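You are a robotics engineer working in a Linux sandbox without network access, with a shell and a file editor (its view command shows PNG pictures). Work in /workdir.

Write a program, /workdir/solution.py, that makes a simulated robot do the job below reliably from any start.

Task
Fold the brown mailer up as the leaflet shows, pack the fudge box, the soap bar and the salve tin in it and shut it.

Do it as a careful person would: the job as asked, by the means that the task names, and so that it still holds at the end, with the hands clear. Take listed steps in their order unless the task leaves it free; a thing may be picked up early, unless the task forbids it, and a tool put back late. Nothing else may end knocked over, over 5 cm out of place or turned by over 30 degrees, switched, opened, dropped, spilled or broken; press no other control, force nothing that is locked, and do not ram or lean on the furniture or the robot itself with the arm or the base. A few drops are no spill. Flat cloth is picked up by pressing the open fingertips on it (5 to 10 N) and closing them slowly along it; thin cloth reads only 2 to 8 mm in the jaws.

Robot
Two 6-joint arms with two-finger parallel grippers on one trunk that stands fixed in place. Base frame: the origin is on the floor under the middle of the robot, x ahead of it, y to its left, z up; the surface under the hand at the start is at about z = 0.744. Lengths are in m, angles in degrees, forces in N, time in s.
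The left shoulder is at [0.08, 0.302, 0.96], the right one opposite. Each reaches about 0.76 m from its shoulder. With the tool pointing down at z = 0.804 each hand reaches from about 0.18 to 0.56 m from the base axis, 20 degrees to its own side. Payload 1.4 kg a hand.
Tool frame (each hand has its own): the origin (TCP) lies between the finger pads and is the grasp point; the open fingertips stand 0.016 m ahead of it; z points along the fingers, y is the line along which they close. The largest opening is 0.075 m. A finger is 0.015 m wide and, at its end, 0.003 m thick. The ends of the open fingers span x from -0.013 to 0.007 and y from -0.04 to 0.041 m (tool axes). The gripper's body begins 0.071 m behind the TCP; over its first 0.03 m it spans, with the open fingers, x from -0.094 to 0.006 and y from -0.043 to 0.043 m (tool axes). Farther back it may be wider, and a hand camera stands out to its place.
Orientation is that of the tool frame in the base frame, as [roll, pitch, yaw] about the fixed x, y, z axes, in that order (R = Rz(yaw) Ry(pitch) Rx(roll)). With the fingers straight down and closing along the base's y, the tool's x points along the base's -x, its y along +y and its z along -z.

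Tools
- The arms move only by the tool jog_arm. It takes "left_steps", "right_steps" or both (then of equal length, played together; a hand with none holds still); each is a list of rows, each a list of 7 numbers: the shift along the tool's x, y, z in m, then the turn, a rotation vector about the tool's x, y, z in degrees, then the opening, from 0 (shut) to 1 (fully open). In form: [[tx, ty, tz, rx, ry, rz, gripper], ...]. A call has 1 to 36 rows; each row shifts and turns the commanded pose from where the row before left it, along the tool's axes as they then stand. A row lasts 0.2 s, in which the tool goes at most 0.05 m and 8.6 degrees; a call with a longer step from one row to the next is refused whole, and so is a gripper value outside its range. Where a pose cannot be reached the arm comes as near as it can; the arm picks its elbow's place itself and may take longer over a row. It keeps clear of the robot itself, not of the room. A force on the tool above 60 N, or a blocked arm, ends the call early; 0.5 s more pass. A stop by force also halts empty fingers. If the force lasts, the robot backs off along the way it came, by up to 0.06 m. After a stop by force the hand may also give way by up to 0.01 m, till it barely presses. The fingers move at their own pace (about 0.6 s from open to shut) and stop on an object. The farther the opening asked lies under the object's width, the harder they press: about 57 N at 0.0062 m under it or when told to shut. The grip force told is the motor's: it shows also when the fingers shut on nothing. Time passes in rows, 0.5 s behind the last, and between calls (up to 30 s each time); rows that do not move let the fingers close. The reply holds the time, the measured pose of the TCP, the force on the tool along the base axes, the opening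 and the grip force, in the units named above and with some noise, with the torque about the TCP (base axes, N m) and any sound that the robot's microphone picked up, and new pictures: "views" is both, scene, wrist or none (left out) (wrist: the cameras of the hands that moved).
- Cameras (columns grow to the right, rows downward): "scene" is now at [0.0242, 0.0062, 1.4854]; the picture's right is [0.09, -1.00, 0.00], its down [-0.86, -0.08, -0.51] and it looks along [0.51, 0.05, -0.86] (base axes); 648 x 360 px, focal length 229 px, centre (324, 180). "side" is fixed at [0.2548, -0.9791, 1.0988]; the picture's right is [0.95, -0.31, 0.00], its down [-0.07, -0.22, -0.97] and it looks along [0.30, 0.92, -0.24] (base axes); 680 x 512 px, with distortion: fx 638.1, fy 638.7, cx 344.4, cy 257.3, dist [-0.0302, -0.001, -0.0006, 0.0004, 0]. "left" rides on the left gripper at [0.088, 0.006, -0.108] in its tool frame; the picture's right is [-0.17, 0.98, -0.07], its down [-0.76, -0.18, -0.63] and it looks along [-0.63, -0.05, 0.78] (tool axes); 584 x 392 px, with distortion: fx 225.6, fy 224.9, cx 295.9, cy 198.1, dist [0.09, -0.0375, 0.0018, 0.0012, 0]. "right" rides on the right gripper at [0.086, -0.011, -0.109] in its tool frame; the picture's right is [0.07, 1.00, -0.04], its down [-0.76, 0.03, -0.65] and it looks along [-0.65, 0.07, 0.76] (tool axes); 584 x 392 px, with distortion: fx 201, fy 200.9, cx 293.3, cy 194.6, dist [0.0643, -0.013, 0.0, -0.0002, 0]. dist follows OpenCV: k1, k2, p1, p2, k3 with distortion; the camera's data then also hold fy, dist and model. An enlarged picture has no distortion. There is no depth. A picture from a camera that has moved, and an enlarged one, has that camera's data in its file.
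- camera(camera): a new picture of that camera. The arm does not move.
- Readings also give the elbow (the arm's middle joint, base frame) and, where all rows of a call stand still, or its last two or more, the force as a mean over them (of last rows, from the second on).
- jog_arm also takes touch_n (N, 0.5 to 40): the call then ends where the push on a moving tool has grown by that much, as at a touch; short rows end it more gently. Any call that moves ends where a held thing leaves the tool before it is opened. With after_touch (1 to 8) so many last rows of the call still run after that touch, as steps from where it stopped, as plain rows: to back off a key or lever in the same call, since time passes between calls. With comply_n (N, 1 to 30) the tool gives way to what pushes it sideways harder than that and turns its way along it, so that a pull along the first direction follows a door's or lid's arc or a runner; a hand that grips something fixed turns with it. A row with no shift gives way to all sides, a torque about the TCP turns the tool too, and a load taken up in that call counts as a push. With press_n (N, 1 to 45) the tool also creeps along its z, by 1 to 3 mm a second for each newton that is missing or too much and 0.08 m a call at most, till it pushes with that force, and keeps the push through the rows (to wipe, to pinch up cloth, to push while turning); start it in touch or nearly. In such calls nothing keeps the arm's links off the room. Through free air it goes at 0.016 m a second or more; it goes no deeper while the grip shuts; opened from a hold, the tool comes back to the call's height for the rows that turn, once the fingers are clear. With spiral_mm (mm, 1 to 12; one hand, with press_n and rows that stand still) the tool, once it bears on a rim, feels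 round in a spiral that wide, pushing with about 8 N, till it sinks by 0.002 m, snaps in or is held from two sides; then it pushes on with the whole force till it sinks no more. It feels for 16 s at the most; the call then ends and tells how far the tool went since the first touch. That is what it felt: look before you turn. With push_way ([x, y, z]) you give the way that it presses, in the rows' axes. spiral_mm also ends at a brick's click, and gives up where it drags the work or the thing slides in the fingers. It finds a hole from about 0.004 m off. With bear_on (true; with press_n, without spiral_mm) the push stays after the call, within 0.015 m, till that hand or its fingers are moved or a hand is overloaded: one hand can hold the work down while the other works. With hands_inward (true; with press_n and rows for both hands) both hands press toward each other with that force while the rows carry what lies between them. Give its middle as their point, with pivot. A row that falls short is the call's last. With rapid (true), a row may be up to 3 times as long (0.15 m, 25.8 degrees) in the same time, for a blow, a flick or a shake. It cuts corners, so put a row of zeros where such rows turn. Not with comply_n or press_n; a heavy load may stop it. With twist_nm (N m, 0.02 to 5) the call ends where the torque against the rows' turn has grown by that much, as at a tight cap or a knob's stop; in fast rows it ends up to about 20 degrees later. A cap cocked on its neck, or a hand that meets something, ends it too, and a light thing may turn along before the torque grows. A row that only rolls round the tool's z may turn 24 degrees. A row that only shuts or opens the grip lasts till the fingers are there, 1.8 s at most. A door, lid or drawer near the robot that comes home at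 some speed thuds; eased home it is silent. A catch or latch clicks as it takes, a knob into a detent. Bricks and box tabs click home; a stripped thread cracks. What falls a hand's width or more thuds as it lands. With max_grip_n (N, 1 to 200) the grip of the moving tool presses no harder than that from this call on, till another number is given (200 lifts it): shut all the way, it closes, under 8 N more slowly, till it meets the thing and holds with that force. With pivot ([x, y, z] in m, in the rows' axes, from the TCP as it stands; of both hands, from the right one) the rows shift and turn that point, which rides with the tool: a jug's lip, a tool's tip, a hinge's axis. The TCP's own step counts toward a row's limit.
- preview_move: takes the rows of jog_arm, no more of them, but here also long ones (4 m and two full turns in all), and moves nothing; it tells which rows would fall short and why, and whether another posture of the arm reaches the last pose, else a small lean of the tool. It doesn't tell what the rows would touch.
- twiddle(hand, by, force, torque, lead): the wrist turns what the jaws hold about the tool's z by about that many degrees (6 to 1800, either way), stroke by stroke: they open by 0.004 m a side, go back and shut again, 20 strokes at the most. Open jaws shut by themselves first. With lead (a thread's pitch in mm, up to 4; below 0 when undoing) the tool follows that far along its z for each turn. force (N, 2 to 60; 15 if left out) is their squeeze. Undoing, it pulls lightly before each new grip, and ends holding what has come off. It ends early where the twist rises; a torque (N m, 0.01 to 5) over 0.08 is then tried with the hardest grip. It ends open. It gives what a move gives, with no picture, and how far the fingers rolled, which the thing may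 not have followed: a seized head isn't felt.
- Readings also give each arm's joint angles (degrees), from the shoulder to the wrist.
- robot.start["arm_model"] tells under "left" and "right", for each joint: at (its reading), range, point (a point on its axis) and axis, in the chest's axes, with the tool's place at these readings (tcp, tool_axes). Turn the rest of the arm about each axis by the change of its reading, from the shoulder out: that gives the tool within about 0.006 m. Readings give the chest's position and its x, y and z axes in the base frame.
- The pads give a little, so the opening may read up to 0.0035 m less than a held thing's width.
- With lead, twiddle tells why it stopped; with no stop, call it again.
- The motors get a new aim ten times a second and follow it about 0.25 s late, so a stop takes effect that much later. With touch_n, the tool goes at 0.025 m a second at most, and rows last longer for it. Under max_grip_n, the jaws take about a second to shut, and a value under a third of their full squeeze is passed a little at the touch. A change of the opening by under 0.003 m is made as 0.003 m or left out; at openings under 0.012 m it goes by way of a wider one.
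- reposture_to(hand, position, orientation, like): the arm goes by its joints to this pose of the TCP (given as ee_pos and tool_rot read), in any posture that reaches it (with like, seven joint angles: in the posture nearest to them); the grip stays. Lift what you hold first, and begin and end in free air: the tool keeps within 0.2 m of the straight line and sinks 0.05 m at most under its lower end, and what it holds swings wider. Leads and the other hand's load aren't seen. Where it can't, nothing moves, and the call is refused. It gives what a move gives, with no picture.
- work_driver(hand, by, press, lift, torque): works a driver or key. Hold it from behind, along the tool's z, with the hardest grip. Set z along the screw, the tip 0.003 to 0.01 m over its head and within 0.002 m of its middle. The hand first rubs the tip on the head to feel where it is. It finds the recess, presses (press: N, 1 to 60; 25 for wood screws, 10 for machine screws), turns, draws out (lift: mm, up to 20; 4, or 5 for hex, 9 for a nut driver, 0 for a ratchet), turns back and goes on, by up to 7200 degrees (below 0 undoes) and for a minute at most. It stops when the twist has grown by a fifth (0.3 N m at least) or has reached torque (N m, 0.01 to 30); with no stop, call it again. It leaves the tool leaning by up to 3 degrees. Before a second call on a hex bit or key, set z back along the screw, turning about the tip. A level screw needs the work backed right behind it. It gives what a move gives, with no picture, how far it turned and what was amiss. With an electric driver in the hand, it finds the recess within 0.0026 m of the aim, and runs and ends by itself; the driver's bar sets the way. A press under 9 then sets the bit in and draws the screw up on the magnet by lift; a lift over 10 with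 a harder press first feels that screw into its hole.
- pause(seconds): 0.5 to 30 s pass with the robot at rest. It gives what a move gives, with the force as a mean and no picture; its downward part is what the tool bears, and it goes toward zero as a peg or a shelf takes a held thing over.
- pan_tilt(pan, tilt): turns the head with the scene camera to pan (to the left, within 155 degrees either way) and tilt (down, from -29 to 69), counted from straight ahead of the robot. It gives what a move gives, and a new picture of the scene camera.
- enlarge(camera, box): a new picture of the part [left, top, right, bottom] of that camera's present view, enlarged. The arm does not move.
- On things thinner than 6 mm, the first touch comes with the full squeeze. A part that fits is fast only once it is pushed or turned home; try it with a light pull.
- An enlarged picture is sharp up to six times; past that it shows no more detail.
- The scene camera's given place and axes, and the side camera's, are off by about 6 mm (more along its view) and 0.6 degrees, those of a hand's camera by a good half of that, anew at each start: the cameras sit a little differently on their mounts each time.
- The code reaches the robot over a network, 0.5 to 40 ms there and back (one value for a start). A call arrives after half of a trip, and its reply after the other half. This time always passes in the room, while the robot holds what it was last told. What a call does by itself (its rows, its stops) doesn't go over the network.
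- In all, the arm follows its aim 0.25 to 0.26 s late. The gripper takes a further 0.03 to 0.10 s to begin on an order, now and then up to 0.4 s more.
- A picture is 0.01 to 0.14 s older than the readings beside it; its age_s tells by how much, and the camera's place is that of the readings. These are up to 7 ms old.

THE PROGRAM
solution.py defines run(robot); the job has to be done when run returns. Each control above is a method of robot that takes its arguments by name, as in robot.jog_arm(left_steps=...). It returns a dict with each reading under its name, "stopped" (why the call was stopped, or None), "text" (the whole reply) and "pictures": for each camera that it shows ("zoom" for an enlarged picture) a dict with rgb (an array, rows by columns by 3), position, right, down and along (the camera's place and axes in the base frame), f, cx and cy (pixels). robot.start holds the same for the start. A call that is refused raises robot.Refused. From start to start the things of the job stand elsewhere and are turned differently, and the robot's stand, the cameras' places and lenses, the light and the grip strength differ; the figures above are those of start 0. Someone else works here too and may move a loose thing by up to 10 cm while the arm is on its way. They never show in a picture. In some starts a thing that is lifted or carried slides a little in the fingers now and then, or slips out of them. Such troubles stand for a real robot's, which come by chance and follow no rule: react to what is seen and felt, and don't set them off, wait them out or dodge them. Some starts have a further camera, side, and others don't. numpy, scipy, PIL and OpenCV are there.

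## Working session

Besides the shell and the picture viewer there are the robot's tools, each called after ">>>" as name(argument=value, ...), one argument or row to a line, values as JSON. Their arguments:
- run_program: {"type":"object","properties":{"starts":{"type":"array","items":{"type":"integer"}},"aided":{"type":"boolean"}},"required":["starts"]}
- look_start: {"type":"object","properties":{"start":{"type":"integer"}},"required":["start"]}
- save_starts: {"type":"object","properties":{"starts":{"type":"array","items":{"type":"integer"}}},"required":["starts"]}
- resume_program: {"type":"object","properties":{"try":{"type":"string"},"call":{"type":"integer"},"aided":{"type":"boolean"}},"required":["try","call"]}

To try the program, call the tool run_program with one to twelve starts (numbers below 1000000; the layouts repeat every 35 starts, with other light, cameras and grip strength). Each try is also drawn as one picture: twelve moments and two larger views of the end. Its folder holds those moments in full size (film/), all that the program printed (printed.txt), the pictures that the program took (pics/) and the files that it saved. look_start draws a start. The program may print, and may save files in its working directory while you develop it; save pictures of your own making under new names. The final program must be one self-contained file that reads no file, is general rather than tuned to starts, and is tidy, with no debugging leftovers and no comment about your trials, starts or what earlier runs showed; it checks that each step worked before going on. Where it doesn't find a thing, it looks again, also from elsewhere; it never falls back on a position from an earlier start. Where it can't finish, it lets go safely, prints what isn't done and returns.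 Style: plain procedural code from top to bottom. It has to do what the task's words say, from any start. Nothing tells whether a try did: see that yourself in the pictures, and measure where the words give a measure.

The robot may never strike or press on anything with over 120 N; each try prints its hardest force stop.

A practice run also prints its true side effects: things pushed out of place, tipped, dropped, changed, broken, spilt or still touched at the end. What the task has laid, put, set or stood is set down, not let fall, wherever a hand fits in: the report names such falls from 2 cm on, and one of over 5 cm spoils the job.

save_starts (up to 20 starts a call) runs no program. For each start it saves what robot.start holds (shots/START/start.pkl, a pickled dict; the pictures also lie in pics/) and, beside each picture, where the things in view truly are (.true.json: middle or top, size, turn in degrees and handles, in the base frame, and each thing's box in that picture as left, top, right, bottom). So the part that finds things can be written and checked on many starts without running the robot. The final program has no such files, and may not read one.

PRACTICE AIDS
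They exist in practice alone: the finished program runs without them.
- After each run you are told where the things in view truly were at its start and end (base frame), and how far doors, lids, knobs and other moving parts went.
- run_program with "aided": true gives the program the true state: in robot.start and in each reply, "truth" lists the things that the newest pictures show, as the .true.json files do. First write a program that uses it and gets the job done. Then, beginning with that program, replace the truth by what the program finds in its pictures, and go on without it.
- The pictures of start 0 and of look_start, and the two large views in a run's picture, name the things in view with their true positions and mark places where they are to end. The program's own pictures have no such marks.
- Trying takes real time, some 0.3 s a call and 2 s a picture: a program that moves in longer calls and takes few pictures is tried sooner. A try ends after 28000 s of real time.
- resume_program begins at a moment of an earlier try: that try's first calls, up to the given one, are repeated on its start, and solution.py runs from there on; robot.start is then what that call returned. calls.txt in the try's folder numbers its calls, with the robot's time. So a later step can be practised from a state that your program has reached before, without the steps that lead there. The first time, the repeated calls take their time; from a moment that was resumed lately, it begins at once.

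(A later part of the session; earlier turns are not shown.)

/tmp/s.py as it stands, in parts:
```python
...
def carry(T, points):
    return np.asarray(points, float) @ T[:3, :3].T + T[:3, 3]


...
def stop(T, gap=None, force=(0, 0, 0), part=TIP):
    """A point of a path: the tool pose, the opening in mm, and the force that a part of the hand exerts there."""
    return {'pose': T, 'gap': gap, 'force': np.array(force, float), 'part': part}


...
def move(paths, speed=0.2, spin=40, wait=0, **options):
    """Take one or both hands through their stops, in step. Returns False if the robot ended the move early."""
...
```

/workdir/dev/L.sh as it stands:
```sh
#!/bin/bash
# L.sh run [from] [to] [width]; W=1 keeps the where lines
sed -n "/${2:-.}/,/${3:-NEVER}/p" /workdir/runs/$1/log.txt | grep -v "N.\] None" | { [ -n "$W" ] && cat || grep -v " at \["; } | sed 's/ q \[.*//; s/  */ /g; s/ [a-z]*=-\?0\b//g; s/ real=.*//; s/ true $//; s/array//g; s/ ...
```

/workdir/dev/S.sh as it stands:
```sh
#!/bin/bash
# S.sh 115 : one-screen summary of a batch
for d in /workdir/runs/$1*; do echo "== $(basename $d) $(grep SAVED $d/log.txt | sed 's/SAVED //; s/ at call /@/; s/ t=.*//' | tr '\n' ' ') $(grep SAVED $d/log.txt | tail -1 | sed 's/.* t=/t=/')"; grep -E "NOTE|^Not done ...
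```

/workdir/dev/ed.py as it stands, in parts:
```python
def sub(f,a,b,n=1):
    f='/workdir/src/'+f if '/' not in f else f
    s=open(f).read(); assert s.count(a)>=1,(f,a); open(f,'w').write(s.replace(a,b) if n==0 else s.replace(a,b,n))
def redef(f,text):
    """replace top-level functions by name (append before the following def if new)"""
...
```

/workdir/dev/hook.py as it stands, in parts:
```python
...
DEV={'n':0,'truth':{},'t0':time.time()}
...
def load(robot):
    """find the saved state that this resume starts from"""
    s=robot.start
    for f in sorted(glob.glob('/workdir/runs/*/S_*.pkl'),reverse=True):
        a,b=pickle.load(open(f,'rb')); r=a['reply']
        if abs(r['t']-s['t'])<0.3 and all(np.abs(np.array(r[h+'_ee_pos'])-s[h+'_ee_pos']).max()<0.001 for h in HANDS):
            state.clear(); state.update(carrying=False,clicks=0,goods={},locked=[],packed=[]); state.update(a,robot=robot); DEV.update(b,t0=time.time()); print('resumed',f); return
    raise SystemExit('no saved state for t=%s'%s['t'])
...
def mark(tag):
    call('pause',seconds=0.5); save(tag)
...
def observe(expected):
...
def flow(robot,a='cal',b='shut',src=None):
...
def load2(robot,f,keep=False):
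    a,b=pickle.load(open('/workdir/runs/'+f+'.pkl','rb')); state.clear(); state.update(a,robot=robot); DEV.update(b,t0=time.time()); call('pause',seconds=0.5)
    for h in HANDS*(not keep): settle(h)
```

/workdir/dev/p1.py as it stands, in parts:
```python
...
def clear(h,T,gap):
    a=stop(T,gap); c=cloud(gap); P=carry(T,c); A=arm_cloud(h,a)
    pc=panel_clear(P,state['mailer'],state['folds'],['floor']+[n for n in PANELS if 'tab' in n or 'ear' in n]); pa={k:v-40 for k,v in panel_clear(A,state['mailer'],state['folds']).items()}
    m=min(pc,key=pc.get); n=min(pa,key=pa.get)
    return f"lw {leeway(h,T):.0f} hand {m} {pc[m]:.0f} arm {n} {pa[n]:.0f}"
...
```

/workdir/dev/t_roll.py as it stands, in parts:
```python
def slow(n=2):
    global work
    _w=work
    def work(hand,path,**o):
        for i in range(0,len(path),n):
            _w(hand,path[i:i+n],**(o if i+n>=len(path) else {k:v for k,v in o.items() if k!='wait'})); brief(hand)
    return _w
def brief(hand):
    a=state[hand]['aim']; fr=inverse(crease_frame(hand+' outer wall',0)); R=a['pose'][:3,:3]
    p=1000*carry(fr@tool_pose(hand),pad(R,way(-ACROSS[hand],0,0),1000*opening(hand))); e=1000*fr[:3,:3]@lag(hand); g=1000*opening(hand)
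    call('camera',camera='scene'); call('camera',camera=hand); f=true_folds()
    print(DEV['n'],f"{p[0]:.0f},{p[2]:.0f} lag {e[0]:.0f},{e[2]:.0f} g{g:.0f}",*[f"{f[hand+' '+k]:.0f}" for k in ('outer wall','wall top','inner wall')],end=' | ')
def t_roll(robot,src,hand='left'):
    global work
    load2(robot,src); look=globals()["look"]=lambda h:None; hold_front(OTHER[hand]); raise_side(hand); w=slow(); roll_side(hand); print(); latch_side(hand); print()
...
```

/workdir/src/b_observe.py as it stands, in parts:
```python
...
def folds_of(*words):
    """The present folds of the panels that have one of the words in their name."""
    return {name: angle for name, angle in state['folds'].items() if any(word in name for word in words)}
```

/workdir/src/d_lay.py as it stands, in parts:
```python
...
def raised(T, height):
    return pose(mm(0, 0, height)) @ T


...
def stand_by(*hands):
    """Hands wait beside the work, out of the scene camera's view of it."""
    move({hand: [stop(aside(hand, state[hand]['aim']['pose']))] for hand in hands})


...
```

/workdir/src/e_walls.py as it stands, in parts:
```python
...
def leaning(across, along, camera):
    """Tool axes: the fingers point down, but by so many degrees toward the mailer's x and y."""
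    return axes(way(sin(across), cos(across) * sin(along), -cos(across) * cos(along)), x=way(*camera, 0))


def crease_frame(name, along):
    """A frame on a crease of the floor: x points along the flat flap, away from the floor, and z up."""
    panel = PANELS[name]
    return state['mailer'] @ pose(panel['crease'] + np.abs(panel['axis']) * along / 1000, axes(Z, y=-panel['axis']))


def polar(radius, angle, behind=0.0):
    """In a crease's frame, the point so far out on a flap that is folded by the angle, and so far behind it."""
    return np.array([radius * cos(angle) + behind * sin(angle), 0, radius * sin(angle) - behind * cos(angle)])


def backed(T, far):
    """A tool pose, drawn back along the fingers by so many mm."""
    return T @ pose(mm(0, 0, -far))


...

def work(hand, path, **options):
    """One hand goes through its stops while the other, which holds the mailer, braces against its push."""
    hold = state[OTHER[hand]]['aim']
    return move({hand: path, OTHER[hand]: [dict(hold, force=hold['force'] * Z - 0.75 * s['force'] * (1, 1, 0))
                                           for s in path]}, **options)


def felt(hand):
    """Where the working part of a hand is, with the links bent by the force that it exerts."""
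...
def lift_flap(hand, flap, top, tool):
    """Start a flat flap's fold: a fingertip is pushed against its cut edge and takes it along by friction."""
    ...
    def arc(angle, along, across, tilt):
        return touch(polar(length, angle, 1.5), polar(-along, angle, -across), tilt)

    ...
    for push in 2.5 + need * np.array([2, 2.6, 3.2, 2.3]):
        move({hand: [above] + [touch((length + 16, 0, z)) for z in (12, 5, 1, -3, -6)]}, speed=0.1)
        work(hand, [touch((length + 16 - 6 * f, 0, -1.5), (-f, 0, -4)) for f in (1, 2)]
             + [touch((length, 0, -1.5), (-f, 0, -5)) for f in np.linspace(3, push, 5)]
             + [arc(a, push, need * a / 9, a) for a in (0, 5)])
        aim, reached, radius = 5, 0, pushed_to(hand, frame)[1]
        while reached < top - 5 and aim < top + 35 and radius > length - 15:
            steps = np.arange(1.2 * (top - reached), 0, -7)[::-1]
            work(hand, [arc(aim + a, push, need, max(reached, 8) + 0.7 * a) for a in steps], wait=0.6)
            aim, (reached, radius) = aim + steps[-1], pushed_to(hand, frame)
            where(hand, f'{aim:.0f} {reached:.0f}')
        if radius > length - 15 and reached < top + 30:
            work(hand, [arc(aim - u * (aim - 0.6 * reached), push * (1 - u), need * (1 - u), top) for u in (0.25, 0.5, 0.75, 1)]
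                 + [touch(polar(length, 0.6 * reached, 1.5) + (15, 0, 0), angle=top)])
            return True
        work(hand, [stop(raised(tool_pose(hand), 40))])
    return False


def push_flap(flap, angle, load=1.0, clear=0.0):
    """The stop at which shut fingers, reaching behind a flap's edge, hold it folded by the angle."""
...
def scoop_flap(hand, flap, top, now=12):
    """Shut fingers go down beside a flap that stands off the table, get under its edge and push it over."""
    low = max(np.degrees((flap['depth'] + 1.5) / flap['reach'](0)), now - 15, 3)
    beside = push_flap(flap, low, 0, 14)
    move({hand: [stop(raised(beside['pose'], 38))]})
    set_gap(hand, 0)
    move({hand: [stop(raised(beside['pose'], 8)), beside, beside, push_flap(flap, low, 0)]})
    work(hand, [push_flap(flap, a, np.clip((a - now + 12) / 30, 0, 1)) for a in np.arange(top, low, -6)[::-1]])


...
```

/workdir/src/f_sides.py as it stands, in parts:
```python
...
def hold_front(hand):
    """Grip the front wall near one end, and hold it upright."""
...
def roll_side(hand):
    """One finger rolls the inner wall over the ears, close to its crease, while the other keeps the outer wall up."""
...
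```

```bash
cd /workdir && cat dev/dry.py | head -80; cat dev/s9.py; cat dev/ed.py; W=1 dev/L.sh 142_start119 "SAVED ears" "SAVED box" 130 | sed -n 1,40p | grep " at "; W=1 dev/L.sh 142_start96 "SAVED ears" "SAVED box" 130 | grep -E " at |^raise" | cut -c1-100 | head -40
```

```text
# offline checker: runs the program's moves without a robot; logs leeway and clearances
import glob
for _f in sorted(glob.glob('/workdir/src/*.py')): exec(compile(open(_f).read(),_f,'exec'))
from scipy.spatial import cKDTree
np.set_printoptions(precision=3,suppress=True,linewidth=170)
LOG=[]
def _box(x,y,z,d=8):
    g=[np.linspace(a,b,max(2,int((b-a)/d)+1)) for a,b in (x,y,z)]; P=np.stack(np.meshgrid(*g),-1).reshape(-1,3)
    return P[np.any([(P[:,i]==g[i][0])|(P[:,i]==g[i][-1]) for i in range(3)],0)]
_F=[]
for h in (0,3,6,10,14,18,23,28,34,40,47,54,62,67,73):
    lo=np.interp(h,(0,40,62,73),(-9.5,-47,-95,-100)); t=np.interp(h,(0,28,73),(2.3,6.5,27))
    for x in np.linspace(lo,4,max(3,int((4-lo)/5))):
        for y in (0,t/2,t): _F.append((x,y,16-h))
_F=np.array(_F)
_B=np.r_[_box((-94,6),(-48,48),(-87,-57)),_box((-76,-12),(-32,32),(-200,-87),12),_box((76,112),(-22,22),(-135,-92)),_box((6,80),(-8,8),(-125,-110))]
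def cloud(gap): return np.r_[_F+(0,gap/2,0),(_F+(0,gap/2,0))*(1,-1,1),_B]/1000
def arm_cloud(hand,aim):
    fr=links(hand,true_angles(hand,aim['pose'])); return np.array([a[:3,3]*(1-u)+b[:3,3]*u for a,b in ((fr[2],fr[3]),(fr[3],fr[4]),(fr[4],fr[4]@pose(mm(55,0,0)))) for u in np.linspace(0,1,8)])
def panel_clear(P,place,folds,skip=()):
    out={}
    for n,T in panel_poses(place,folds).items():
        if n is None or n in skip: continue
        p=carry(inverse(T),P); c=PANELS[n]['outline']; o=unit(np.cross(np.roll(c,-1,0)-c,Z))
        d=np.maximum((p@o.T-(c*o).sum(1)).max(1),0); out[n]=np.hypot(d,np.maximum(np.abs(p[:,2]-0.0015)-0.0015,0)).min()*1000
    return out
_nr=next_row
def next_row(hand,aim):
    r=_nr(hand,aim); LOG.append((hand,aim,state[hand]['order'],state[OTHER[hand]]['aim'],state['mailer'],dict(state['folds']),state.get('tag'))); return r
def call(name,**kw):
    r={'stopped':None,'text':'','t':0}
    for h in HANDS:
        q=true_angles(h,state[h]['aim']['pose']); T=links(h,q-sag(h,q))[-1]
        r.update({h+'_ee_pos':T[:3,3],h+'_tool_rot':Rotation.from_matrix(T[:3,:3]).as_euler('xyz',True),h+'_opening':state[h]['aim']['gap']/1000})
    state['reply']=r; return r
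def fresh(x,y,yaw,folds={}):
    state.clear(); LOG.clear(); state.update(carrying=False,clicks=0,table=0.744,mailer=pose((x,y,0.744),turn(Z,yaw)),folds=dict(folds))
    for h in HANDS:
        T=tool_at((0.36,0.3*SIDE[h],0.894),axes((0.2,-0.3*SIDE[h],-1),x=-X))
        state[h]={'base':np.eye(4),'zeros':np.zeros(6),'mount':np.eye(4),'lead':np.zeros(6),'order':T,'aim':stop(T,75)}
    call('')
def worst():
    return min((min(leeway(h,a['pose']),leeway(h,o)),h,t,tuple(np.round(true_angles(h,o)).astype(int).tolist())) for h,a,o,_,_,_,t in LOG)
def report(skip={}):
    tags=[]
    for e in LOG:
        if (e[6],e[0]) not in tags: tags.append((e[6],e[0]))
    for t,h in tags:
        E=[e for e in LOG if (e[6],e[0])==(t,h)]; hh=[];tb=[];pc={}
        lw=min((min(leeway(h,e[1]['pose']),leeway(h,e[2])),np.round(true_angles(h,e[2])).astype(int).tolist()) for e in E)
        for _,a,o,b,M,fo,_ in E:
            c=cloud(a['gap']); P=carry(a['pose'],c); Q=carry(b['pose'],cloud(b['gap'])); tq=cKDTree(Q); A=arm_cloud(h,a)
            hh.append(1000*min(tq.query(P)[0].min(),tq.query(A)[0].min()-0.04,cKDTree(arm_cloud(OTHER[h],b)).query(A)[0].min()-0.08)); tb.append(1000*(P[c[:,2]<-0.03,2].min()-0.744))
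            for n,v in panel_clear(P[c[:,2]<0.005],M,{**fo,**a.get('folds',{})},skip.get(t,())).items(): pc[n]=min(v,pc.get(n,999))
            for n,v in panel_clear(A,M,{**fo,**a.get('folds',{})}).items(): pc['ARM '+n]=min(v-40,pc.get('ARM '+n,999))
            tb.append(1000*(A[:,2].min()-0.744)-40)
        print(t,h,len(E),'leeway %.0f'%lw[0],lw[1],'hands %.0f table %.0f'%(min(hh),min(tb)),{n:round(v) for n,v in pc.items() if v<12})
def some(*a): pass
def true_folds(): return dict.fromkeys(PANELS,0)
def where(*a): pass
def eye(*a): pass
def side(*a): pass
def look(*a): pass
def look2(*a): pass
def observe(e): state['folds'].update(e)
_fresh=fresh
def fresh(x,y,yaw,folds={}): _fresh(x,y,yaw,{**dict.fromkeys(PANELS,0.0),**folds})
def tagged(*names):
  for n in names:
    def g(*a,_f=globals()[n],_n=n,**k):
        old=state.get('tag'); state['tag']=state.get('stage','')+_n+(str(a[1]) if _n=='fold_ear' else ''); r=_f(*a,**k); state['tag']=old; return r
    globals()[n]=g
exec(open('/workdir/dev/dry.py').read())
tagged('scoop_flap','roll_side','latch_side','lift_flap')
for h in HANDS:
  for bent in (0,30):
    fresh(0.41,0,-90,{'front wall':90,'back wall':88,'lid':-6,'tuck':17,**{n:88 for n in PANELS if 'ear' in n},h+' wall top':bent})
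    state['room']=None; look_up=lambda *a:1
    hold_front(OTHER[h]); LOG.clear(); raise_side(h)
    if bent:
        roll_side(h)
        try: latch_side(h)
        except RuntimeError: pass
    report({t:[h+' '+p for p in ('outer wall','wall top','inner wall','front tab','back tab')] for t in ('scoop_flap','roll_side','latch_side','lift_flap')})
def sub(f,a,b,n=1):
    f='/workdir/src/'+f if '/' not in f else f
    s=open(f).read(); assert s.count(a)>=1,(f,a); open(f,'w').write(s.replace(a,b) if n==0 else s.replace(a,b,n))
def redef(f,text):
    """replace top-level functions by name (append before the following def if new)"""
    import re
    f='/workdir/src/'+f; s=open(f).read(); parts=re.split(r'\n\n\n(?=def )',text.strip('\n')); pending=''
    for p in parts:
        name=re.match(r'def (\w+)',p).group(1); m=re.search(r'^def '+name+r'\(.*?(?=\n\n\n|\n\Z)',s,re.S|re.M)
        if m: s=s[:m.start()]+pending+p+s[m.end():]; pending=''
        else: pending+=p+'\n\n\n'
    if pending: s+='\n\n'+pending.rstrip('\n')+'\n'
    open(f,'w').write(s)
def drop(f,name):
    import re
    f='/workdir/src/'+f; s=open(f).read(); m=re.search(r'\n\n^def '+name+r'\(.*?\n(?=\n\n|\Z)',s,re.S|re.M); open(f,'w').write(s[:m.start()]+s[m.end():])
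SAVED ears at call 303 t=456
320 43 42 left at [-213.5 -36. 49.2] err [ 3.7 -5. -1.2] F [ 6. 0.2 -2.4] gap 75.0
360 43 49 right at [201.9 -36.9 48.3] err [-15.2 -5.9 -2. ] F [-3.1 -2. -0.4] gap 74.9
379 43 50 right at [200.6 -34.5 49.1] err [-16.6 -3.5 -1.3] F [-2.5 -0.6 0.4] gap 75.0
398 43 50 right at [200.2 -34.7 48.1] err [-16.9 -3.7 -2.2] F [-2.4 -2.2 0.2] gap 75.0
417 43 50 right at [201.2 -36.4 48.6] err [-15.9 -5.4 -1.7] F [-2.3 -1. 0.8] gap 75.0
436 43 51 right at [199.4 -35.7 48.3] err [-17.7 -4.7 -2.1] F [-2.2 -1.8 0.3] gap 75.0
472 43 55 right at [197.8 -34.7 53.1] err [-19.4 -3.7 2.7] F [-2. -1.5 0.6] gap 74.7
SAVED ears at call 264 t=420
281 43 40 left at [-217.2 -32.3 48.1] err [-0. -1.3 -2.2] F [ 7.7 0.1 -3.3] gap 75.0
raise_side 290 t=457 moved 0,0,-0.0 low=6 lwt=-4 liw=-2 | err -0.5,-0.3,0.3
raise_side 295 t=460 moved 0,0,-0.0 lfe=88 lbe=89 low=3 lwt=1 liw=-2 | err 0.6,-0.2,0.0
300 43 58 left at [-191.4 -37.6 49.7] err [25.8 -6.6 -0.7] F [ 1. -0.5 0.8] gap 74.9
raise_side 318 t=496 moved 0,1,-0.0 low=90 lwt=18 liw=16 | err 0.5,0.4,0.3 true lwt=13 liw=20
349 43 53 right at [200.3 -31.6 53.5] err [-16.9 -0.6 3.1] F [-3.1 -2.1 0.1] gap 75.0
raise_side 358 t=544 moved -0,-0,0.0 rwt=-2 riw=2 | err 0.1,0.4,0.0 true lwt=82 liw=98
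raise_side 363 t=548 moved 0,0,0.0 rfe=88 rbe=86 rwt=-2 riw=2 rw=2 | err -0.5,0.5,0.3 true lwt=82 li
368 43 59 right at [191.6 -41. 52.8] err [-25.5 -10. 2.4] F [-1.1 -0.7 1.4] gap 75.0
raise_side 377 t=566 moved 1,0,0.3 row=5 rwt=-4 riw=2 | err 0.7,0.4,0.3 true lwt=82 liw=98
raise_side 382 t=570 moved -0,-1,0.0 rfe=91 rbe=86 row=5 rwt=-2 riw=1 rw=1 | err -0.5,-0.5,0.6 true 
387 43 54 right at [200. -30.6 55.9] err [-17.2 0.4 5.6] F [-3.6 -2.7 -1.1] gap 75.0
raise_side 396 t=589 moved -2,0,-0.2 row=88 rwt=14 riw=15 | err -2.0,-0.7,-0.0 true lwt=82 liw=98 rb
SAVED box at call 423 t=619
```

```bash
cd /workdir && for b in 117 123 141 142; do echo "== $b"; for d in runs/${b}_*; do echo -n "$(basename $d | sed 's/.*start//'): "; grep -E "^[0-9]+ [0-9]+ -?[0-9]+ (left|right) at" $d/log.txt | python3 -c "
import sys,re,numpy as np
for l in sys.stdin:
    w=l.split(); v=[np.array(x.split(),float) for x in re.findall(r'\[([^\]]*)\]',l)]
    p,e,F=v[:3]
    k='F' if p[1]<-80 and abs(p[0])<60 else 'T' if p[1]>200 else 'L' if p[0]<0 else 'R'
    if abs(p[0])<60 and p[1]<0: k='F'
    r={'F':np.hypot(p[1]+59,p[2]-1.5)-64.6,'T':np.hypot(p[1]-238.6,p[2]-1.5)-58.1}.get(k,np.hypot(abs(p[0])-163.3,p[2]-1.5)-72.7)
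    print(f'{k}{w[2]}({r:.0f})',end=' ')
print()"; done; done; git -C /workdir log --oneline 2>/dev/null | head -3; ls runs/123_start88
```

```text
== 117
74: F40(0) T40(-3) L62(-2) R62(-2) 
75: F42(-3) T44(-4) L65(-7) R63(-3) 
76: F45(-3) T40(-4) L61(-4) 
77: F39(-3) T42(-3) L63(-2) 
78: F84(-5) F83(-5) F83(-6) F83(-6) F84(-5) F83(-6) F85(-5) F84(-7) F84(-6) F83(-8) F84(-6) F84(-6) F84(-5) F85(-4) F85(-6) F85(-7) F85(-5) F86(-7) F85(-7) F86(-6) F57(-11) T39(-4) L74(-12) L71(-12) 
79: F42(-0) T39(-2) L63(-3) R65(-7) 
80: F44(-4) T48(-4) L65(-4) 
81: F41(-1) T40(-2) L61(-3) R68(-9) 
82: F43(-3) T43(-4) L65(-3) 
83: F38(-2) T44(-3) L64(-3) 
85: F86(-8) F58(-14) T38(-1) L63(-2) R67(-11) 
86: F43(-3) T33(-2) T36(-2) T37(-2) L60(-2) R65(-9) 
== 123
76: F46(-3) T42(-4) L64(-5) R65(-4) 
77: F37(-3) F41(-3) T41(-3) L63(-2) 
80: F39(-3) T43(-4) L63(-3) 
82: F45(-2) T40(-4) L63(-3) 
87: F38(-2) T37(-2) L61(-3) 
88: F39(-1) T40(-2) L64(-3) 
89: F41(-2) T42(-3) L66(-3) 
90: F41(-2) T39(-5) 
92: F34(1) F39(1) T45(-2) L66(-3) 
93: F37(-1) T45(-2) L66(-10) R66(-12) 
94: F37(-3) F40(-3) T42(-2) L63(-2) 
95: F36(1) F40(0) T37(-0) T38(-0) L64(-3) 
== 141
78: F84(-6) F37(-3) T38(-4) L41(-2) R51(-14) 
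== 142
100: F33(2) F37(2) F37(2) T41(-2) L42(-2) R52(-13) R52(-13) R53(-14) R53(-14) R50(-7) 
101: F36(-0) F41(-0) T42(-2) L45(-2) 
102: F84(-4) F58(-14) T40(-1) L41(-2) R52(-9) 
103: F84(-7) F58(-15) T33(-1) T35(-1) T35(-2) T35(-1) L41(-0) L57(-16) L60(-19) R51(-12) R51(-13) R53(-13) 
104: F39(-3) T36(-1) T38(-1) L40(-2) L55(-16) L56(-17) L62(-21) L61(-20) R48(-8) R43(-2) 
105: F86(-5) F58(-12) T112(-16) T64(-31) L42(-3) R55(-14) 
108: F38(-1) T40(-2) L43(-1) R44(-5) 
119: F38(1) T37(-3) L42(-3) R49(-12) R50(-12) R50(-13) R50(-12) R51(-14) R55(-11) 
132: F38(-0) T39(-2) L43(-2) R46(-7) 
161: F85(-3) F56(-16) T106(-16) T63(-19) L59(-16) L43(-2) R56(-16) 
96: F85(-5) F40(-3) T110(-16) T64(-31) L40(-1) L58(-17) R53(-9) R59(-14) R54(-7) 
99: F85(-1) F60(-15) T111(-19) T56(-32) L41(-1) R52(-14) R50(-8) R54(-17) R58(-18) R65(-23) R57(-18) 
S_back.pkl
S_cal.pkl
S_clear.pkl
S_ears.pkl
S_front.pkl
S_laid.pkl
V_128_fold_front_wall.pkl
V_141_fold_back_wall.pkl
V_167_fold_back_wall.pkl
V_178_shift_mailer.pkl
V_185_slide.pkl
V_189_slide.pkl
V_199_set_ears.pkl
V_203_slide.pkl
V_213_set_ears.pkl
V_220_release.pkl
V_227_slide.pkl
V_237_set_ears.pkl
V_247_set_ears.pkl
V_254_release.pkl
V_262_slide.pkl
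V_268_right_back_wall.pkl
V_282_raise_side.pkl
V_343_run.pkl
V_350_slide.pkl
V_360_set_ears.pkl
V_370_set_ears.pkl
V_380_set_ears.pkl
V_386_right_back_wall.pkl
V_396_raise_side.pkl
V_401_raise_side.pkl
V_411_raise_side.pkl
V_416_raise_side.pkl
V_426_raise_side.pkl
V_431_raise_side.pkl
V_441_raise_side.pkl
V_446_raise_side.pkl
V_456_run.pkl
V_463_slide.pkl
V_473_raise_side.pkl
V_478_raise_side.pkl
V_488_raise_side.pkl
V_493_raise_side.pkl
V_503_set_ears.pkl
V_513_raise_side.pkl
V_518_raise_side.pkl
V_528_raise_side.pkl
V_533_raise_side.pkl
calls.txt
film
film.png
log.txt
pics
printed.txt
solution.py
```

```bash
cd /workdir; grep -n "^release\|^slide" runs/142_start100/log.txt | cut -c1-60; sed -n 286,300p runs/142_start100/calls.txt | cut -c1-100
cat >> dev/t_roll.py <<'E'
def right_side(robot,src):
    load2(robot,src); state['locked']+=[n for n in JOINTS if 'left' in n and 'wing' not in n]; state['folds'].update(dict.fromkeys(state['locked'],90)); observe(folds_of('ear','k wall'))
E
cat > solution.py <<'E'
exec(open('/workdir/dev/hook.py').read()); exec(open('/workdir/dev/t_roll.py').read())
def run(robot):
    right_side(robot,'142_start100/S_ears'); hold_front('left'); mark('h'); slow(2)
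    hand='right'; s=1; name='right outer wall'
    lift_flap(hand, {'frame': crease_frame(hand + ' wall top', -31), 'reach': lambda a: 72.7, 'moment': 0.17}, 32,
                      lambda a: leaning(-s * np.clip(a, 6, 25), np.interp(a, (3, 31), (4, 15)), (0, -1)))
    print()
    track = ((8, 133), (30, 125), (100, 128))
    side = {'name': name, 'frame': crease_frame(name, ROLL_AT), 'moment': 0.15, 'depth': 16,
                'reach': lambda a: np.interp(a, *zip(*track)),
                'tool': lambda a: leaning(-s * np.interp(a, (25, 60, 100), (41, 30, 20)),
                                          np.interp(a, (25, 60), (25, ROLL_PITCH)), (0, -1))}
    _m=move
    def mv(p,**k):
        r=_m(p,**k)
        if len(p)==1: brief(hand)
        return r
    globals()['move']=mv
    scoop_flap(hand, side, 40, 12)
E
```

```text
30:slide 184 t=277 moved -0,1,0.8 fw=90 | err 0.2,-0.7,0.5 t
35:release 211 t=321 moved 1,-1,-0.8 lfe=-44 lbe=-22 rfe=93 
36:slide 218 t=330 moved 1,-2,0.0 fw=91 | err 1.2,-0.4,0.3 t
41:release 245 t=374 moved -1,-2,0.8 lfe=92 lbe=88 rfe=95 rb
43:slide 253 t=383 moved 0,0,-0.0 fw=90 | err 1.0,-0.6,0.3 t
49:release 290 t=432 moved 2,4,-1.3 lfe=90 lbe=90 rfe=96 rbe
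51:slide 299 t=442 moved -2,-2,0.5 fw=89 | err 0.0,-0.4,0.5 
104:slide 500 t=660 moved 0,-1,0.5 fw=90 | err 0.7,-0.1,0.7 
106:release 522 t=687 moved -1,-1,-0.2 lfe=90 lbe=90 rfe=90 
107:slide 529 t=695 moved -1,0,-0.5 fw=89 | err -0.1,0.0,-0.
109:release 551 t=719 moved 0,1,0.3 lfe=90 lbe=90 rfe=90 rbe
286 429.5 s jog_arm
287 430.6 s jog_arm
288 432.1 s jog_arm
289 432.1 s camera
290 432.1 s enlarge
291 432.8 s camera
292 432.9 s camera
293 432.9 s camera
294 436.0 s jog_arm
295 438.0 s jog_arm
296 439.3 s jog_arm
297 441.5 s jog_arm
298 441.5 s camera
299 441.5 s enlarge
300 442.0 s camera
```

>>> resume_program(
  try="142_start100",
  call=293,
  aided=true,
)

```text
start 100: the program ran to its end; ended at 468 s after 67 calls; force stops 0; side effects: farm box front is still touched; farm box right inner is still touched; picture: runs/143_start100/film.png
truly, at the start (base frame, m): brown mailer middle [0.454, 0.115, 0.734], turned -85.0 degrees; fudge box middle [0.457, -0.29, 0.742], turned -153.0 degrees; brown mailer inside top [0.458, 0.115, 0.736], turned -85.0 degrees; soap bar middle [0.386, 0.464, 0.743], turned 105.0 degrees; salve tin middle [0.593, 0.329, 0.743], turned -179.0 degrees; brown mailer left front ear middle [0.353, 0.227, 0.734], turned to -0.0 degrees (shut 90.0, open 0.0); brown mailer left inner wall middle [0.435, 0.316, 0.734], turned to 0.0 degrees (shut 90.0, open 0.0); brown mailer left wall top middle [0.438, 0.281, 0.734], turned to 0.0 degrees (shut 90.0, open 0.0); brown mailer right front ear middle [0.376, -0.015, 0.734], turned to -0.0 degrees (shut 90.0, open 0.0); brown mailer left outer wall middle [0.441, 0.245, 0.734], turned to -0.0 degrees (shut 90.0, open 0.0); brown mailer front wall middle [0.363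, 0.106, 0.734], turned to 0.0 degrees (shut 90.0, open 0.0); brown mailer right outer wall middle [0.466, -0.016, 0.734], turned to -0.0 degrees (shut 90.0, open 0.0); brown mailer left back ear middle [0.532, 0.244, 0.734], turned to 0.0 degrees (shut 90.0, open 0.0); brown mailer right wall top middle [0.47, -0.051, 0.734], turned to 0.0 degrees (shut 90.0, open 0.0); brown mailer right inner wall middle [0.473, -0.087, 0.734], turned to 0.0 degrees (shut 90.0, open 0.0); brown mailer back wall middle [0.545, 0.123, 0.734], turned to -0.0 degrees (shut 90.0, open 0.0)
truly, at the end (base frame, m): brown mailer middle [0.415, 0.0, 0.734], turned -89.0 degrees; fudge box middle [0.498, -0.329, 0.742], turned -153.0 degrees; brown mailer inside top [0.419, 0.0, 0.736], turned -89.0 degrees; soap bar middle [0.386, 0.464, 0.743], turned 105.0 degrees; salve tin middle [0.593, 0.329, 0.743], turned -179.0 degrees; brown mailer right inner wall middle [0.417, -0.179, 0.798], turned to 10.2 degrees (shut 90.0, open 0.0); brown mailer left front ear middle [0.38, 0.094, 0.766], turned to 89.5 degrees (shut 90.0, open 0.0); brown mailer right wall top middle [0.417, -0.157, 0.77], turned to 11.1 degrees (shut 90.0, open 0.0); brown mailer left inner wall middle [0.414, 0.091, 0.768], turned to 99.0 degrees (shut 90.0, open 0.0); brown mailer left wall top middle [0.414, 0.095, 0.8], turned to 80.3 degrees (shut 90.0, open 0.0); brown mailer front wall middle [0.355, -0.001, 0.766], turned to 89.0 degrees (shut 90.0, open 0.0); brown mailer left outer wall middle [0.414, 0.098, 0.767], turned to 89.6 degrees (shut 90.0, open 0.0); brown mailer right outer wall middle [0.416, -0.126, 0.751], turned to 31.3 degrees (shut 90.0, open 0.0); brown mailer left back ear middle [0.447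, 0.095, 0.766], turned to 89.5 degrees (shut 90.0, open 0.0); brown mailer right lid wing middle [0.477, -0.111, 0.857], turned to 0.1 degrees (shut 90.0, open 0.0); brown mailer right back ear middle [0.449, -0.095, 0.766], turned to 88.9 degrees (shut 90.0, open 0.0)
truly, parts that move: brown mailer left front ear turns from 90 (shut) to 0 (open) degrees: -0 at the start, -77.1 to 159.2 on the way, 89.5 at the end; brown mailer left inner wall turns from 90 (shut) to 0 (open) degrees: 0 at the start, 0 to 118.3 on the way, 99 at the end; brown mailer left wall top turns from 90 (shut) to 0 (open) degrees: 0 at the start, 0 to 98.7 on the way, 80.3 at the end; brown mailer right front ear turns from 90 (shut) to 0 (open) degrees: -0 at the start, -77.1 to 159.9 on the way, 92.5 at the end; brown mailer left outer wall turns from 90 (shut) to 0 (open) degrees: -0 at the start, -2.2 to 90.4 on the way, 89.6 at the end; brown mailer front wall turns from 90 (shut) to 0 (open) degrees: 0 at the start, 0 to 161 on the way, 89 at the end; brown mailer right outer wall turns from 90 (shut) to 0 (open) degrees: -0 at the start, -0 to 31.3 on the way, 31.3 at the end; brown mailer left back ear turns from 90 (shut) to 0 (open) degrees: 0 at the start, -46.7 to 152 on the way, 89.5 at the end
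right_side 252 t=435 moved 2,3,-0.8 bw=88 lfe=90 lbe=90 rfe=96 rbe=88 | err 0.3,3.7,0.3 true lwt=80 liw=99 rfe=92 rwt=1
slide 259 t=444 moved -1,0,0.0 fw=90 | err -0.3,-0.4,0.5 true lwt=80 liw=99
SAVED h at call 261 t=446 real=23
266 75,4 lag -9,0 g75 0 1 0 | 269 66,4 lag -5,-0 g75 0 1 0 | 272 60,6 lag 0,0 g75 0 1 0 | 275 60,7 lag 0,0 g75 0 1 0 | 278 60,15 lag 0,-1 g75 2 2 1 | 281 59,41 lag 1,-1 g75 1 9 8 | 284 46,75 lag 15,-3 g75 13 13 12 | 287 31,88 lag 21,-0 g75 23 12 11 | 287 43 56 right at [194.2 -37.   50.9] err [-22.9  -6.    0.5] F [-2.  -1.   0.7] gap 75.0 q [  8.  22. 125.  15.  62.  15.]
290 41,79 lag 16,1 g75 22 8 7 | 293 60,68 lag -1,4 g75 15 5 4 | 296 74,71 lag -1,0 g75 7 1 1 | 
299 115,64 lag -3,2 g75 7 1 1 | 302 139,39 lag 0,1 g0 7 1 1 | 305 129,1 lag -4,1 g0 7 1 1 | 308 124,20 lag -6,1 g0 12 3 3 | 311 107,45 lag -2,-1 g0 20 9 8 | 314 91,70 lag -0,-4 g0 31 11 10 |
```

```bash
cd /workdir && dev/S.sh 142 0 | grep "^==" | cut -c1-90; W=1 dev/L.sh 142_start161 "SAVED laid" "SAVED back" 170; python3 - <<'E'
exec(open('dev/ed.py').read())
sub('e_walls.py',"beside = push_flap(flap, low, 0, 14)","beside = push_flap(flap, low, 0, 21)")
sub('f_sides.py',"track = ((8, 133), (30, 125), (100, 128))","track = ((8, 134), (30, 125), (100, 128))")
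sub('e_walls.py',"max(reached, 8) + 0.7 * a","reached + 0.7 * a")
sub('e_walls.py',"if radius > length - 15 and reached < top + 30:","if reached < top + 30:")
E
cat > solution.py <<'E'
exec(open('/workdir/dev/hook.py').read()); exec(open('/workdir/dev/t_roll.py').read())
def run(robot):
    globals()['tolog']=lambda:None
    flow(robot,'front','back')
E
```

```text
== 142_start100 cal@37 clear@60 93 blank [384. -16.] -13.7 | laid@95 front@128 back@168 ea
== 142_start101 cal@37 clear@59 92 blank [384. -21.] -14.2 | laid@94 front@126 back@165 ea
== 142_start102 cal@37 clear@69 141 blank [386. -30.] -11.6 | laid@143 front@178 back@218 
== 142_start103 cal@37 clear@83 144 blank [387. -29.] -13.0 | laid@146 front@181 back@223 
== 142_start104 cal@37 clear@71 109 blank [381. -13.] -14.3 | laid@111 front@142 back@178 
== 142_start105 cal@37 clear@59 84 blank [381. -20.] -15.9 | laid@86 front@121 back@166 ea
== 142_start108 cal@37 clear@86 103 blank [380. -26.] -15.8 | laid@105 front@136 back@173 
== 142_start119 cal@37 clear@71 154 blank [365. -22.] -16.2 | laid@156 front@187 back@224 
== 142_start132 cal@37 clear@70 110 blank [377. -26.] -15.6 | laid@112 front@144 back@181 
== 142_start161 cal@37 clear@64 73 blank [372. -17.] -14.9 | laid@75 front@109 back@204 ea
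== 142_start96 cal@37 clear@70 101 blank [375. -26.] -15.6 | laid@103 front@139 back@185 e
== 142_start99 cal@37 clear@47 99 blank [376. -21.] -17.4 | laid@101 front@136 back@180 ea
73 blank [372. -17.] -14.9 | SAVED laid at call 75 t=112
82 55 85 right at [ 25.6 -62.6 62.7] err [ 5.6 34.3 8.8] F [ 0.9 0.7 -0. ] gap 75.1
86 55 56 right at [ 19.5 -84.2 43.4] err [ -0.5 12.8 -10.4] F [0. 4.6 2.3] gap 75.1
 fw=32
 lfe=-77 fw=161 rfe=-77
front_wall 107 t=168 moved 2,-7,0.3 fw=93 lfe=-42 rfe=-41 match 0.98 | err -0.8,-0.4,0.1
SAVED front at call 109 t=169
115 55 106 left at [-14.5 224.3 40.8] err [-14.5 -48.5 -7.6] F [-2.7 -1.3 0.6] gap 74.8
116 NOTE ['stopped in row 2 (right hand): the arm was blocked; the commanded pose is now the measured one'] stopped in row 2 (right hand): the arm was blocked; the comman
FAILED back 118 t=187 RuntimeError('an arm was stopped on its way') ['back_wall:208', 'lift_flap:122', 'work:56', 'move:52', 'move:268']
Trouble in raising the back wall: an arm was stopped on its way
run 133 t=200 moved 55,-187,-8.7 fw=82 t=4 lfe=-39 lbe=2 low=4 lw=2 rfe=-40 row=1 riw=-2 | err -0.6,-0.1,-0.1
shift_mailer 143 t=220 moved 2,-2,-0.3 lfe=-40 rfe=-40 rbe=-2 | err 0.5,-0.1,0.1 true
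150 55 63 left at [ -3.9 253.9 37.5] err [ -3.9 -19. -11. ] F [ 1.2 -4.5 -0.1] gap 75.1
151 NOTE ['stopped in row 2 (right hand): the arm was blocked; the commanded pose is now the measured one'] stopped in row 2 (right hand): the arm was blocked; the comman
FAILED back 153 t=240 RuntimeError('an arm was stopped on its way') ['back_wall:208', 'lift_flap:122', 'work:56', 'move:52', 'move:268']
Trouble in raising the back wall: an arm was stopped on its way
run 166 t=254 moved 39,-190,-3.8 fw=82 t=34 lfe=-36 lbe=2 lw=3 rfe=-37 row=2 riw=-3 rw=1 match 0.98 | err -1.8,0.3,0.1
shift_mailer 176 t=270 moved 6,-1,-0.3 lfe=-36 lbe=1 low=4 rfe=-38 | err 0.2,0.1,0.1 true
 lfe=-37 fw=82 lbe=-34 bw=150 rfe=-37 t=33 l=2 rbe=-34
back_wall 202 t=314 moved 0,-3,2.0 bw=90 l=1 lbe=-16 rbe=-20 | err -1.1,-0.1,0.1
SAVED back at call 204 t=316
```

```bash
cd /workdir && python3 - <<'E'
exec(open('dev/ed.py').read())
redef('e_walls.py','''
def let_go(*hands):
    """Hands stop pressing, draw back till they are higher than the walls, and stand by."""
    paths = {}
    for hand in hands:
        aim, back = state[hand]['aim'], backed(state[hand]['aim']['pose'], 90)
        low = max(0, 85 - 1000 * (carry(back, TIP)[2] - state['table']))
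        paths[hand] = [dict(aim, force=0.15 * aim['force']), stop(aim['pose']), stop(back), stop(raised(back, low))]
    move(paths, speed=0.15)
    stand_by(*hands)
''')
E
```

```text
(no output)
```

>>> resume_program(
  try="142_start161",
  call=75,
  aided=true,
)

```text
start 161: the program ran to its end; ended at 238 s after 76 calls; force stops 0; side effects: none; picture: runs/144_start161/film.png
truly, at the start (base frame, m): brown mailer middle [0.35, 0.004, 0.747], turned -20.0 degrees; fudge box middle [0.211, 0.454, 0.755], turned 101.0 degrees; brown mailer inside top [0.352, 0.008, 0.748], turned -20.0 degrees; soap bar middle [0.352, 0.498, 0.756], turned 28.0 degrees; salve tin middle [0.279, -0.23, 0.755], turned -153.0 degrees; brown mailer left outer wall middle [0.228, 0.05, 0.747], turned to -0.0 degrees (shut 90.0, open 0.0); brown mailer left front ear middle [0.205, -0.038, 0.747], turned to -0.0 degrees (shut 90.0, open 0.0); brown mailer left wall top middle [0.194, 0.063, 0.747], turned to -0.0 degrees (shut 90.0, open 0.0); brown mailer front wall middle [0.319, -0.081, 0.747], turned to 0.0 degrees (shut 90.0, open 0.0); brown mailer left inner wall middle [0.161, 0.075, 0.747], turned to -0.0 degrees (shut 90.0, open 0.0); brown mailer left back ear middle [0.268, 0.131, 0.747], turned to 0.0 degrees (shut 90.0, open 0.0); brown mailer back wall middle [0.382, 0.09, 0.747], turned to -0.0 degrees (shut 90.0, open 0.0); brown mailer left lid wing middle [0.31, 0.214, 0.747], turned to 0.0 degrees (shut 90.0, open 0.0); brown mailer right front ear middle [0.433, -0.122, 0.747], turned to -0.0 degrees (shut 90.0, open 0.0); brown mailer right outer wall middle [0.473, -0.041, 0.747], turned to -0.0 degrees (shut 90.0, open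 0.0); brown mailer tuck flap middle [0.444, 0.255, 0.747], turned to -0.0 degrees (shut 90.0, open 0.0)
truly, at the end (base frame, m): brown mailer middle [0.367, -0.025, 0.747], turned -12.0 degrees; fudge box middle [0.211, 0.454, 0.755], turned 101.0 degrees; brown mailer inside top [0.368, -0.021, 0.748], turned -12.0 degrees; soap bar middle [0.352, 0.498, 0.756], turned 28.0 degrees; salve tin middle [0.286, -0.33, 0.755], turned -152.0 degrees; brown mailer right front ear middle [0.463, -0.125, 0.777], turned to -41.6 degrees (shut 90.0, open 0.0); brown mailer front wall middle [0.355, -0.084, 0.779], turned to 87.6 degrees (shut 90.0, open 0.0); brown mailer left lid wing middle [0.271, 0.058, 0.87], turned to 0.1 degrees (shut 90.0, open 0.0); brown mailer left back ear middle [0.263, 0.065, 0.778], turned to -16.6 degrees (shut 90.0, open 0.0); brown mailer lid middle [0.38, 0.035, 0.869], turned to -0.5 degrees (shut 90.0, open 0.0); brown mailer back wall middle [0.379, 0.033, 0.779], turned to 89.4 degrees (shut 90.0, open 0.0); brown mailer right outer wall middle [0.495, -0.052, 0.747], turned to 0.0 degrees (shut 90.0, open 0.0); brown mailer left front ear middle [0.239, -0.077, 0.777], turned to -41.6 degrees (shut 90.0, open 0.0); brown mailer right wall top middle [0.53, -0.06, 0.747], turned to -0.4 degrees (shut 90.0, open 0.0); brown mailer tuck flap middle [0.378, 0.027, 0.954], turned to 18.2 degrees (shut 90.0, open 0.0); brown mailer right inner wall middle [0.565, -0.067, 0.747], turned to 0.3 degrees (shut 90.0, open 0.0)
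truly, parts that move: brown mailer left outer wall turns from 90 (shut) to 0 (open) degrees: -0 at the start, -0 to 0.3 on the way, -0 at the end; brown mailer left front ear turns from 90 (shut) to 0 (open) degrees: -0 at the start, -75.6 to -0 on the way, -41.6 at the end; brown mailer left wall top turns from 90 (shut) to 0 (open) degrees: -0 at the start, -0 to -0 on the way, 0 at the end; brown mailer front wall turns from 90 (shut) to 0 (open) degrees: 0 at the start, 0 to 160.4 on the way, 87.6 at the end; brown mailer left inner wall turns from 90 (shut) to 0 (open) degrees: -0 at the start, -0 to -0 on the way, 0 at the end; brown mailer left back ear turns from 90 (shut) to 0 (open) degrees: 0 at the start, -36.1 to 0.1 on the way, -16.6 at the end; brown mailer back wall turns from 90 (shut) to 0 (open) degrees: -0 at the start, -0 to 151 on the way, 89.4 at the end; brown mailer left lid wing turns from 90 (shut) to 0 (open) degrees: 0 at the start, 0 to 0.1 on the way, 0.1 at the end
resumed /workdir/runs/142_start161/S_laid.pkl
82 55 85 right at [ 25.  -62.3  60.3] err [ 5.  34.6  6.5] F [-0.5 -0.1  0.3] gap 75.1 q [ 20.  28. 115.  14.  61.  39.]
86 55 30 right at [  17.8 -114.1   36. ] err [ -2.2 -17.2 -17.9] F [ 0.2 11.3 -1.7] gap 75.1 q [ 18.  28. 116.  21.  69.  37.]
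87 69 33 right at [  17.9 -113.    37.7] err [ -2.1 -29.8 -23.7] F [ 0.1 12.  -4.4] gap 75.1 q [ 19.  29. 114.  23.  72.  38.]
88 80 27 right at [  17.5 -116.8   30.9] err [ -2.5 -44.9 -33.9] F [ 0.2 12.  -3.2] gap 75.1 q [ 20.  31. 113.  25.  75.  38.]
     fw=14
     lfe=-75 fw=160 lbe=0 bw=0 rfe=-75 t=0 l=-0 rbe=0
fold_front_wall 109 t=171 moved 3,-5,1.3 fw=93 lfe=-42 rfe=-40 match 0.98 | err -0.8,-0.6,-0.0 true 
SAVED front at call 111 t=172 real=100
117 55 36 left at [ -1.1 283.7  36.1] err [ -1.1  10.8 -12.4] F [ -1.7 -12.   -2.9] gap 75.1 q [  1.  44.  89.  55.  63. -15.]
118 63 40 left at [ -1. 281.  39.] err [ -1.   14.5 -13.5] F [ -1.5 -12.5  -4.6] gap 75.1 q [  1.  43.  89.  55.  63. -15.]
fold_back_wall 123 t=195 moved 0,3,0.0 t=18 match 0.98 | err -0.7,-0.7,-0.2 true 
     lfe=-42 fw=88 lbe=-36 bw=151 rfe=-42 t=17 l=-1 rbe=-36
fold_back_wall 149 t=236 moved 1,-3,2.0 fw=88 bw=89 lbe=-16 rbe=-20 match 0.96 | err -0.7,-0.3,0.0 true 
SAVED back at call 151 t=238 real=201
```

```bash
cd /workdir && python3 - <<'E'
exec(open('dev/ed.py').read())
sub('e_walls.py',"polar(-along, angle, -across), tilt)","polar(-along, min(angle, 1.2 * top + 5), -across), tilt)")
redef('e_walls.py','''
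def work(hand, path, **options):
    """One hand goes through its stops while the other, which holds the mailer, braces as far as its friction allows."""
    hold = state[OTHER[hand]]['aim']
    pushes = np.array([s['force'] for s in path]) * (1, 1, 0)
    shares = np.minimum(0.75, 0.28 * abs(hold['force'][2]) / (np.linalg.norm(pushes, axis=1, keepdims=True) + 0.01))
    return move({hand: path, OTHER[hand]: [dict(hold, force=hold['force'] * Z - push) for push in shares * pushes]}, **options)
''')
E
cat >> dev/t_roll.py <<'E'
def load3(robot,run,stage,n):
    """resume right after the observe that ended at call n"""
    a,b=pickle.load(open(f'/workdir/runs/{run}/S_{stage}.pkl','rb')); state.clear(); state.update(a,robot=robot); DEV.update(b,t0=time.time(),n=n)
    state.update(pickle.load(open(glob.glob(f'/workdir/runs/{run}/V_{n:03d}_*')[0],'rb'))['state'])
E
ls runs/142_start101/pics | grep -E "^(29[0-9]|30[01])" | tr '\n' ' '
cat > solution.py <<'E'
exec(open('/workdir/dev/hook.py').read()); exec(open('/workdir/dev/t_roll.py').read())
def run(robot):
    load3(robot,'142_start101','ears',293); globals()['look']=lambda h:None; slow(2); roll_side('left')
E
```

```text
290_scene.json 290_scene.png 291_zoom.json 291_zoom.png 292_scene.json 292_scene.png 298_side.json 298_side.png 299_scene.json 299_scene.png 
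```

>>> resume_program(
  try="142_start101",
  call=293,
  aided=true,
)

```text
start 101: the program crashed; ended at 433 s after 0 calls; force stops 0; side effects: farm box front is still touched; farm box left inner is still touched; picture: runs/145_start101/film.png
truly, at the start (base frame, m): brown mailer middle [0.453, 0.089, 0.735], turned -79.0 degrees; fudge box middle [0.478, 0.408, 0.743], turned -63.0 degrees; brown mailer inside top [0.457, 0.089, 0.736], turned -79.0 degrees; soap bar middle [0.345, -0.313, 0.743], turned -117.0 degrees; salve tin middle [0.723, 0.325, 0.743], turned 106.0 degrees; brown mailer right front ear middle [0.387, -0.047, 0.735], turned to -0.0 degrees (shut 90.0, open 0.0); brown mailer left front ear middle [0.342, 0.191, 0.735], turned to -0.0 degrees (shut 90.0, open 0.0); brown mailer front wall middle [0.363, 0.071, 0.735], turned to 0.0 degrees (shut 90.0, open 0.0); brown mailer left wall top middle [0.421, 0.253, 0.735], turned to 0.0 degrees (shut 90.0, open 0.0); brown mailer left outer wall middle [0.428, 0.217, 0.735], turned to -0.0 degrees (shut 90.0, open 0.0); brown mailer left inner wall middle [0.415, 0.287, 0.735], turned to 0.0 degrees (shut 90.0, open 0.0); brown mailer right outer wall middle [0.478, -0.04, 0.735], turned to -0.0 degrees (shut 90.0, open 0.0); brown mailer right wall top middle [0.485, -0.075, 0.735], turned to 0.0 degrees (shut 90.0, open 0.0); brown mailer left back ear middle [0.519, 0.225, 0.735], turned to 0.0 degrees (shut 90.0, open 0.0); brown mailer right inner wall middle [0.491, -0.11, 0.735], turned to 0.0 degrees (shut 90.0, open 0.0); brown mailer back wall middle [0.543, 0.106, 0.735], turned to -0.0 degrees (shut 90.0, open 0.0)
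truly, at the end (base frame, m): brown mailer middle [0.414, 0.0, 0.735], turned -93.0 degrees; fudge box middle [0.472, 0.451, 0.743], turned -63.0 degrees; brown mailer inside top [0.418, 0.0, 0.737], turned -93.0 degrees; soap bar middle [0.345, -0.313, 0.743], turned -117.0 degrees; salve tin middle [0.723, 0.325, 0.743], turned 106.0 degrees; brown mailer left inner wall middle [0.418, 0.081, 0.832], turned to 31.7 degrees (shut 90.0, open 0.0); brown mailer right front ear middle [0.376, -0.092, 0.767], turned to 92.6 degrees (shut 90.0, open 0.0); brown mailer left wall top middle [0.419, 0.101, 0.803], turned to 8.6 degrees (shut 90.0, open 0.0); brown mailer left lid wing middle [0.483, 0.108, 0.858], turned to 0.2 degrees (shut 90.0, open 0.0); brown mailer front wall middle [0.354, 0.003, 0.767], turned to 89.1 degrees (shut 90.0, open 0.0); brown mailer left outer wall middle [0.419, 0.1, 0.768], turned to 86.9 degrees (shut 90.0, open 0.0); brown mailer left back ear middle [0.453, 0.093, 0.767], turned to 89.2 degrees (shut 90.0, open 0.0); brown mailer right back ear middle [0.443, -0.098, 0.767], turned to 88.1 degrees (shut 90.0, open 0.0); brown mailer lid middle [0.478, -0.003, 0.857], turned to 0.2 degrees (shut 90.0, open 0.0); brown mailer right outer wall middle [0.407, -0.131, 0.735], turned to 0.2 degrees (shut 90.0, open 0.0); brown mailer left front ear middle [0.385, 0.094, 0.767], turned to 94.3 degrees (shut 90.0, open 0.0)
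truly, parts that move: brown mailer right front ear turns from 90 (shut) to 0 (open) degrees: -0 at the start, -75.3 to 160.2 on the way, 92.6 at the end; brown mailer left front ear turns from 90 (shut) to 0 (open) degrees: -0 at the start, -75.3 to 163.7 on the way, 94.3 at the end; brown mailer front wall turns from 90 (shut) to 0 (open) degrees: 0 at the start, 0 to 160.4 on the way, 89.1 at the end; brown mailer left wall top turns from 90 (shut) to 0 (open) degrees: 0 at the start, -2.6 to 16 on the way, 8.6 at the end; brown mailer left outer wall turns from 90 (shut) to 0 (open) degrees: -0 at the start, -0 to 86.9 on the way, 86.9 at the end; brown mailer left inner wall turns from 90 (shut) to 0 (open) degrees: 0 at the start, 0 to 32.9 on the way, 31.7 at the end; brown mailer right outer wall turns from 90 (shut) to 0 (open) degrees: -0 at the start, -0 to 0.7 on the way, 0.2 at the end; brown mailer right wall top turns from 90 (shut) to 0 (open) degrees: 0 at the start, -0.4 to 0.7 on the way, 0.7 at the end
Traceback (most recent call last):
  File "solution.py", line 3, in run
    load3(robot,'142_start101','ears',293); globals()['look']=lambda h:None; slow(2); roll_side('left')
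    ~~~~~^^^^^^^^^^^^^^^^^^^^^^^^^^^^^^^^^
  File "<string>", line 34, in load3
IndexError: list index out of range
```

```bash
cd /workdir && ls runs/142_start101 | grep "V_29"; sed -i "s/V_{n:03d}_/V_{n+1:03d}_/" dev/t_roll.py
```

```text
V_294_raise_side.pkl
```

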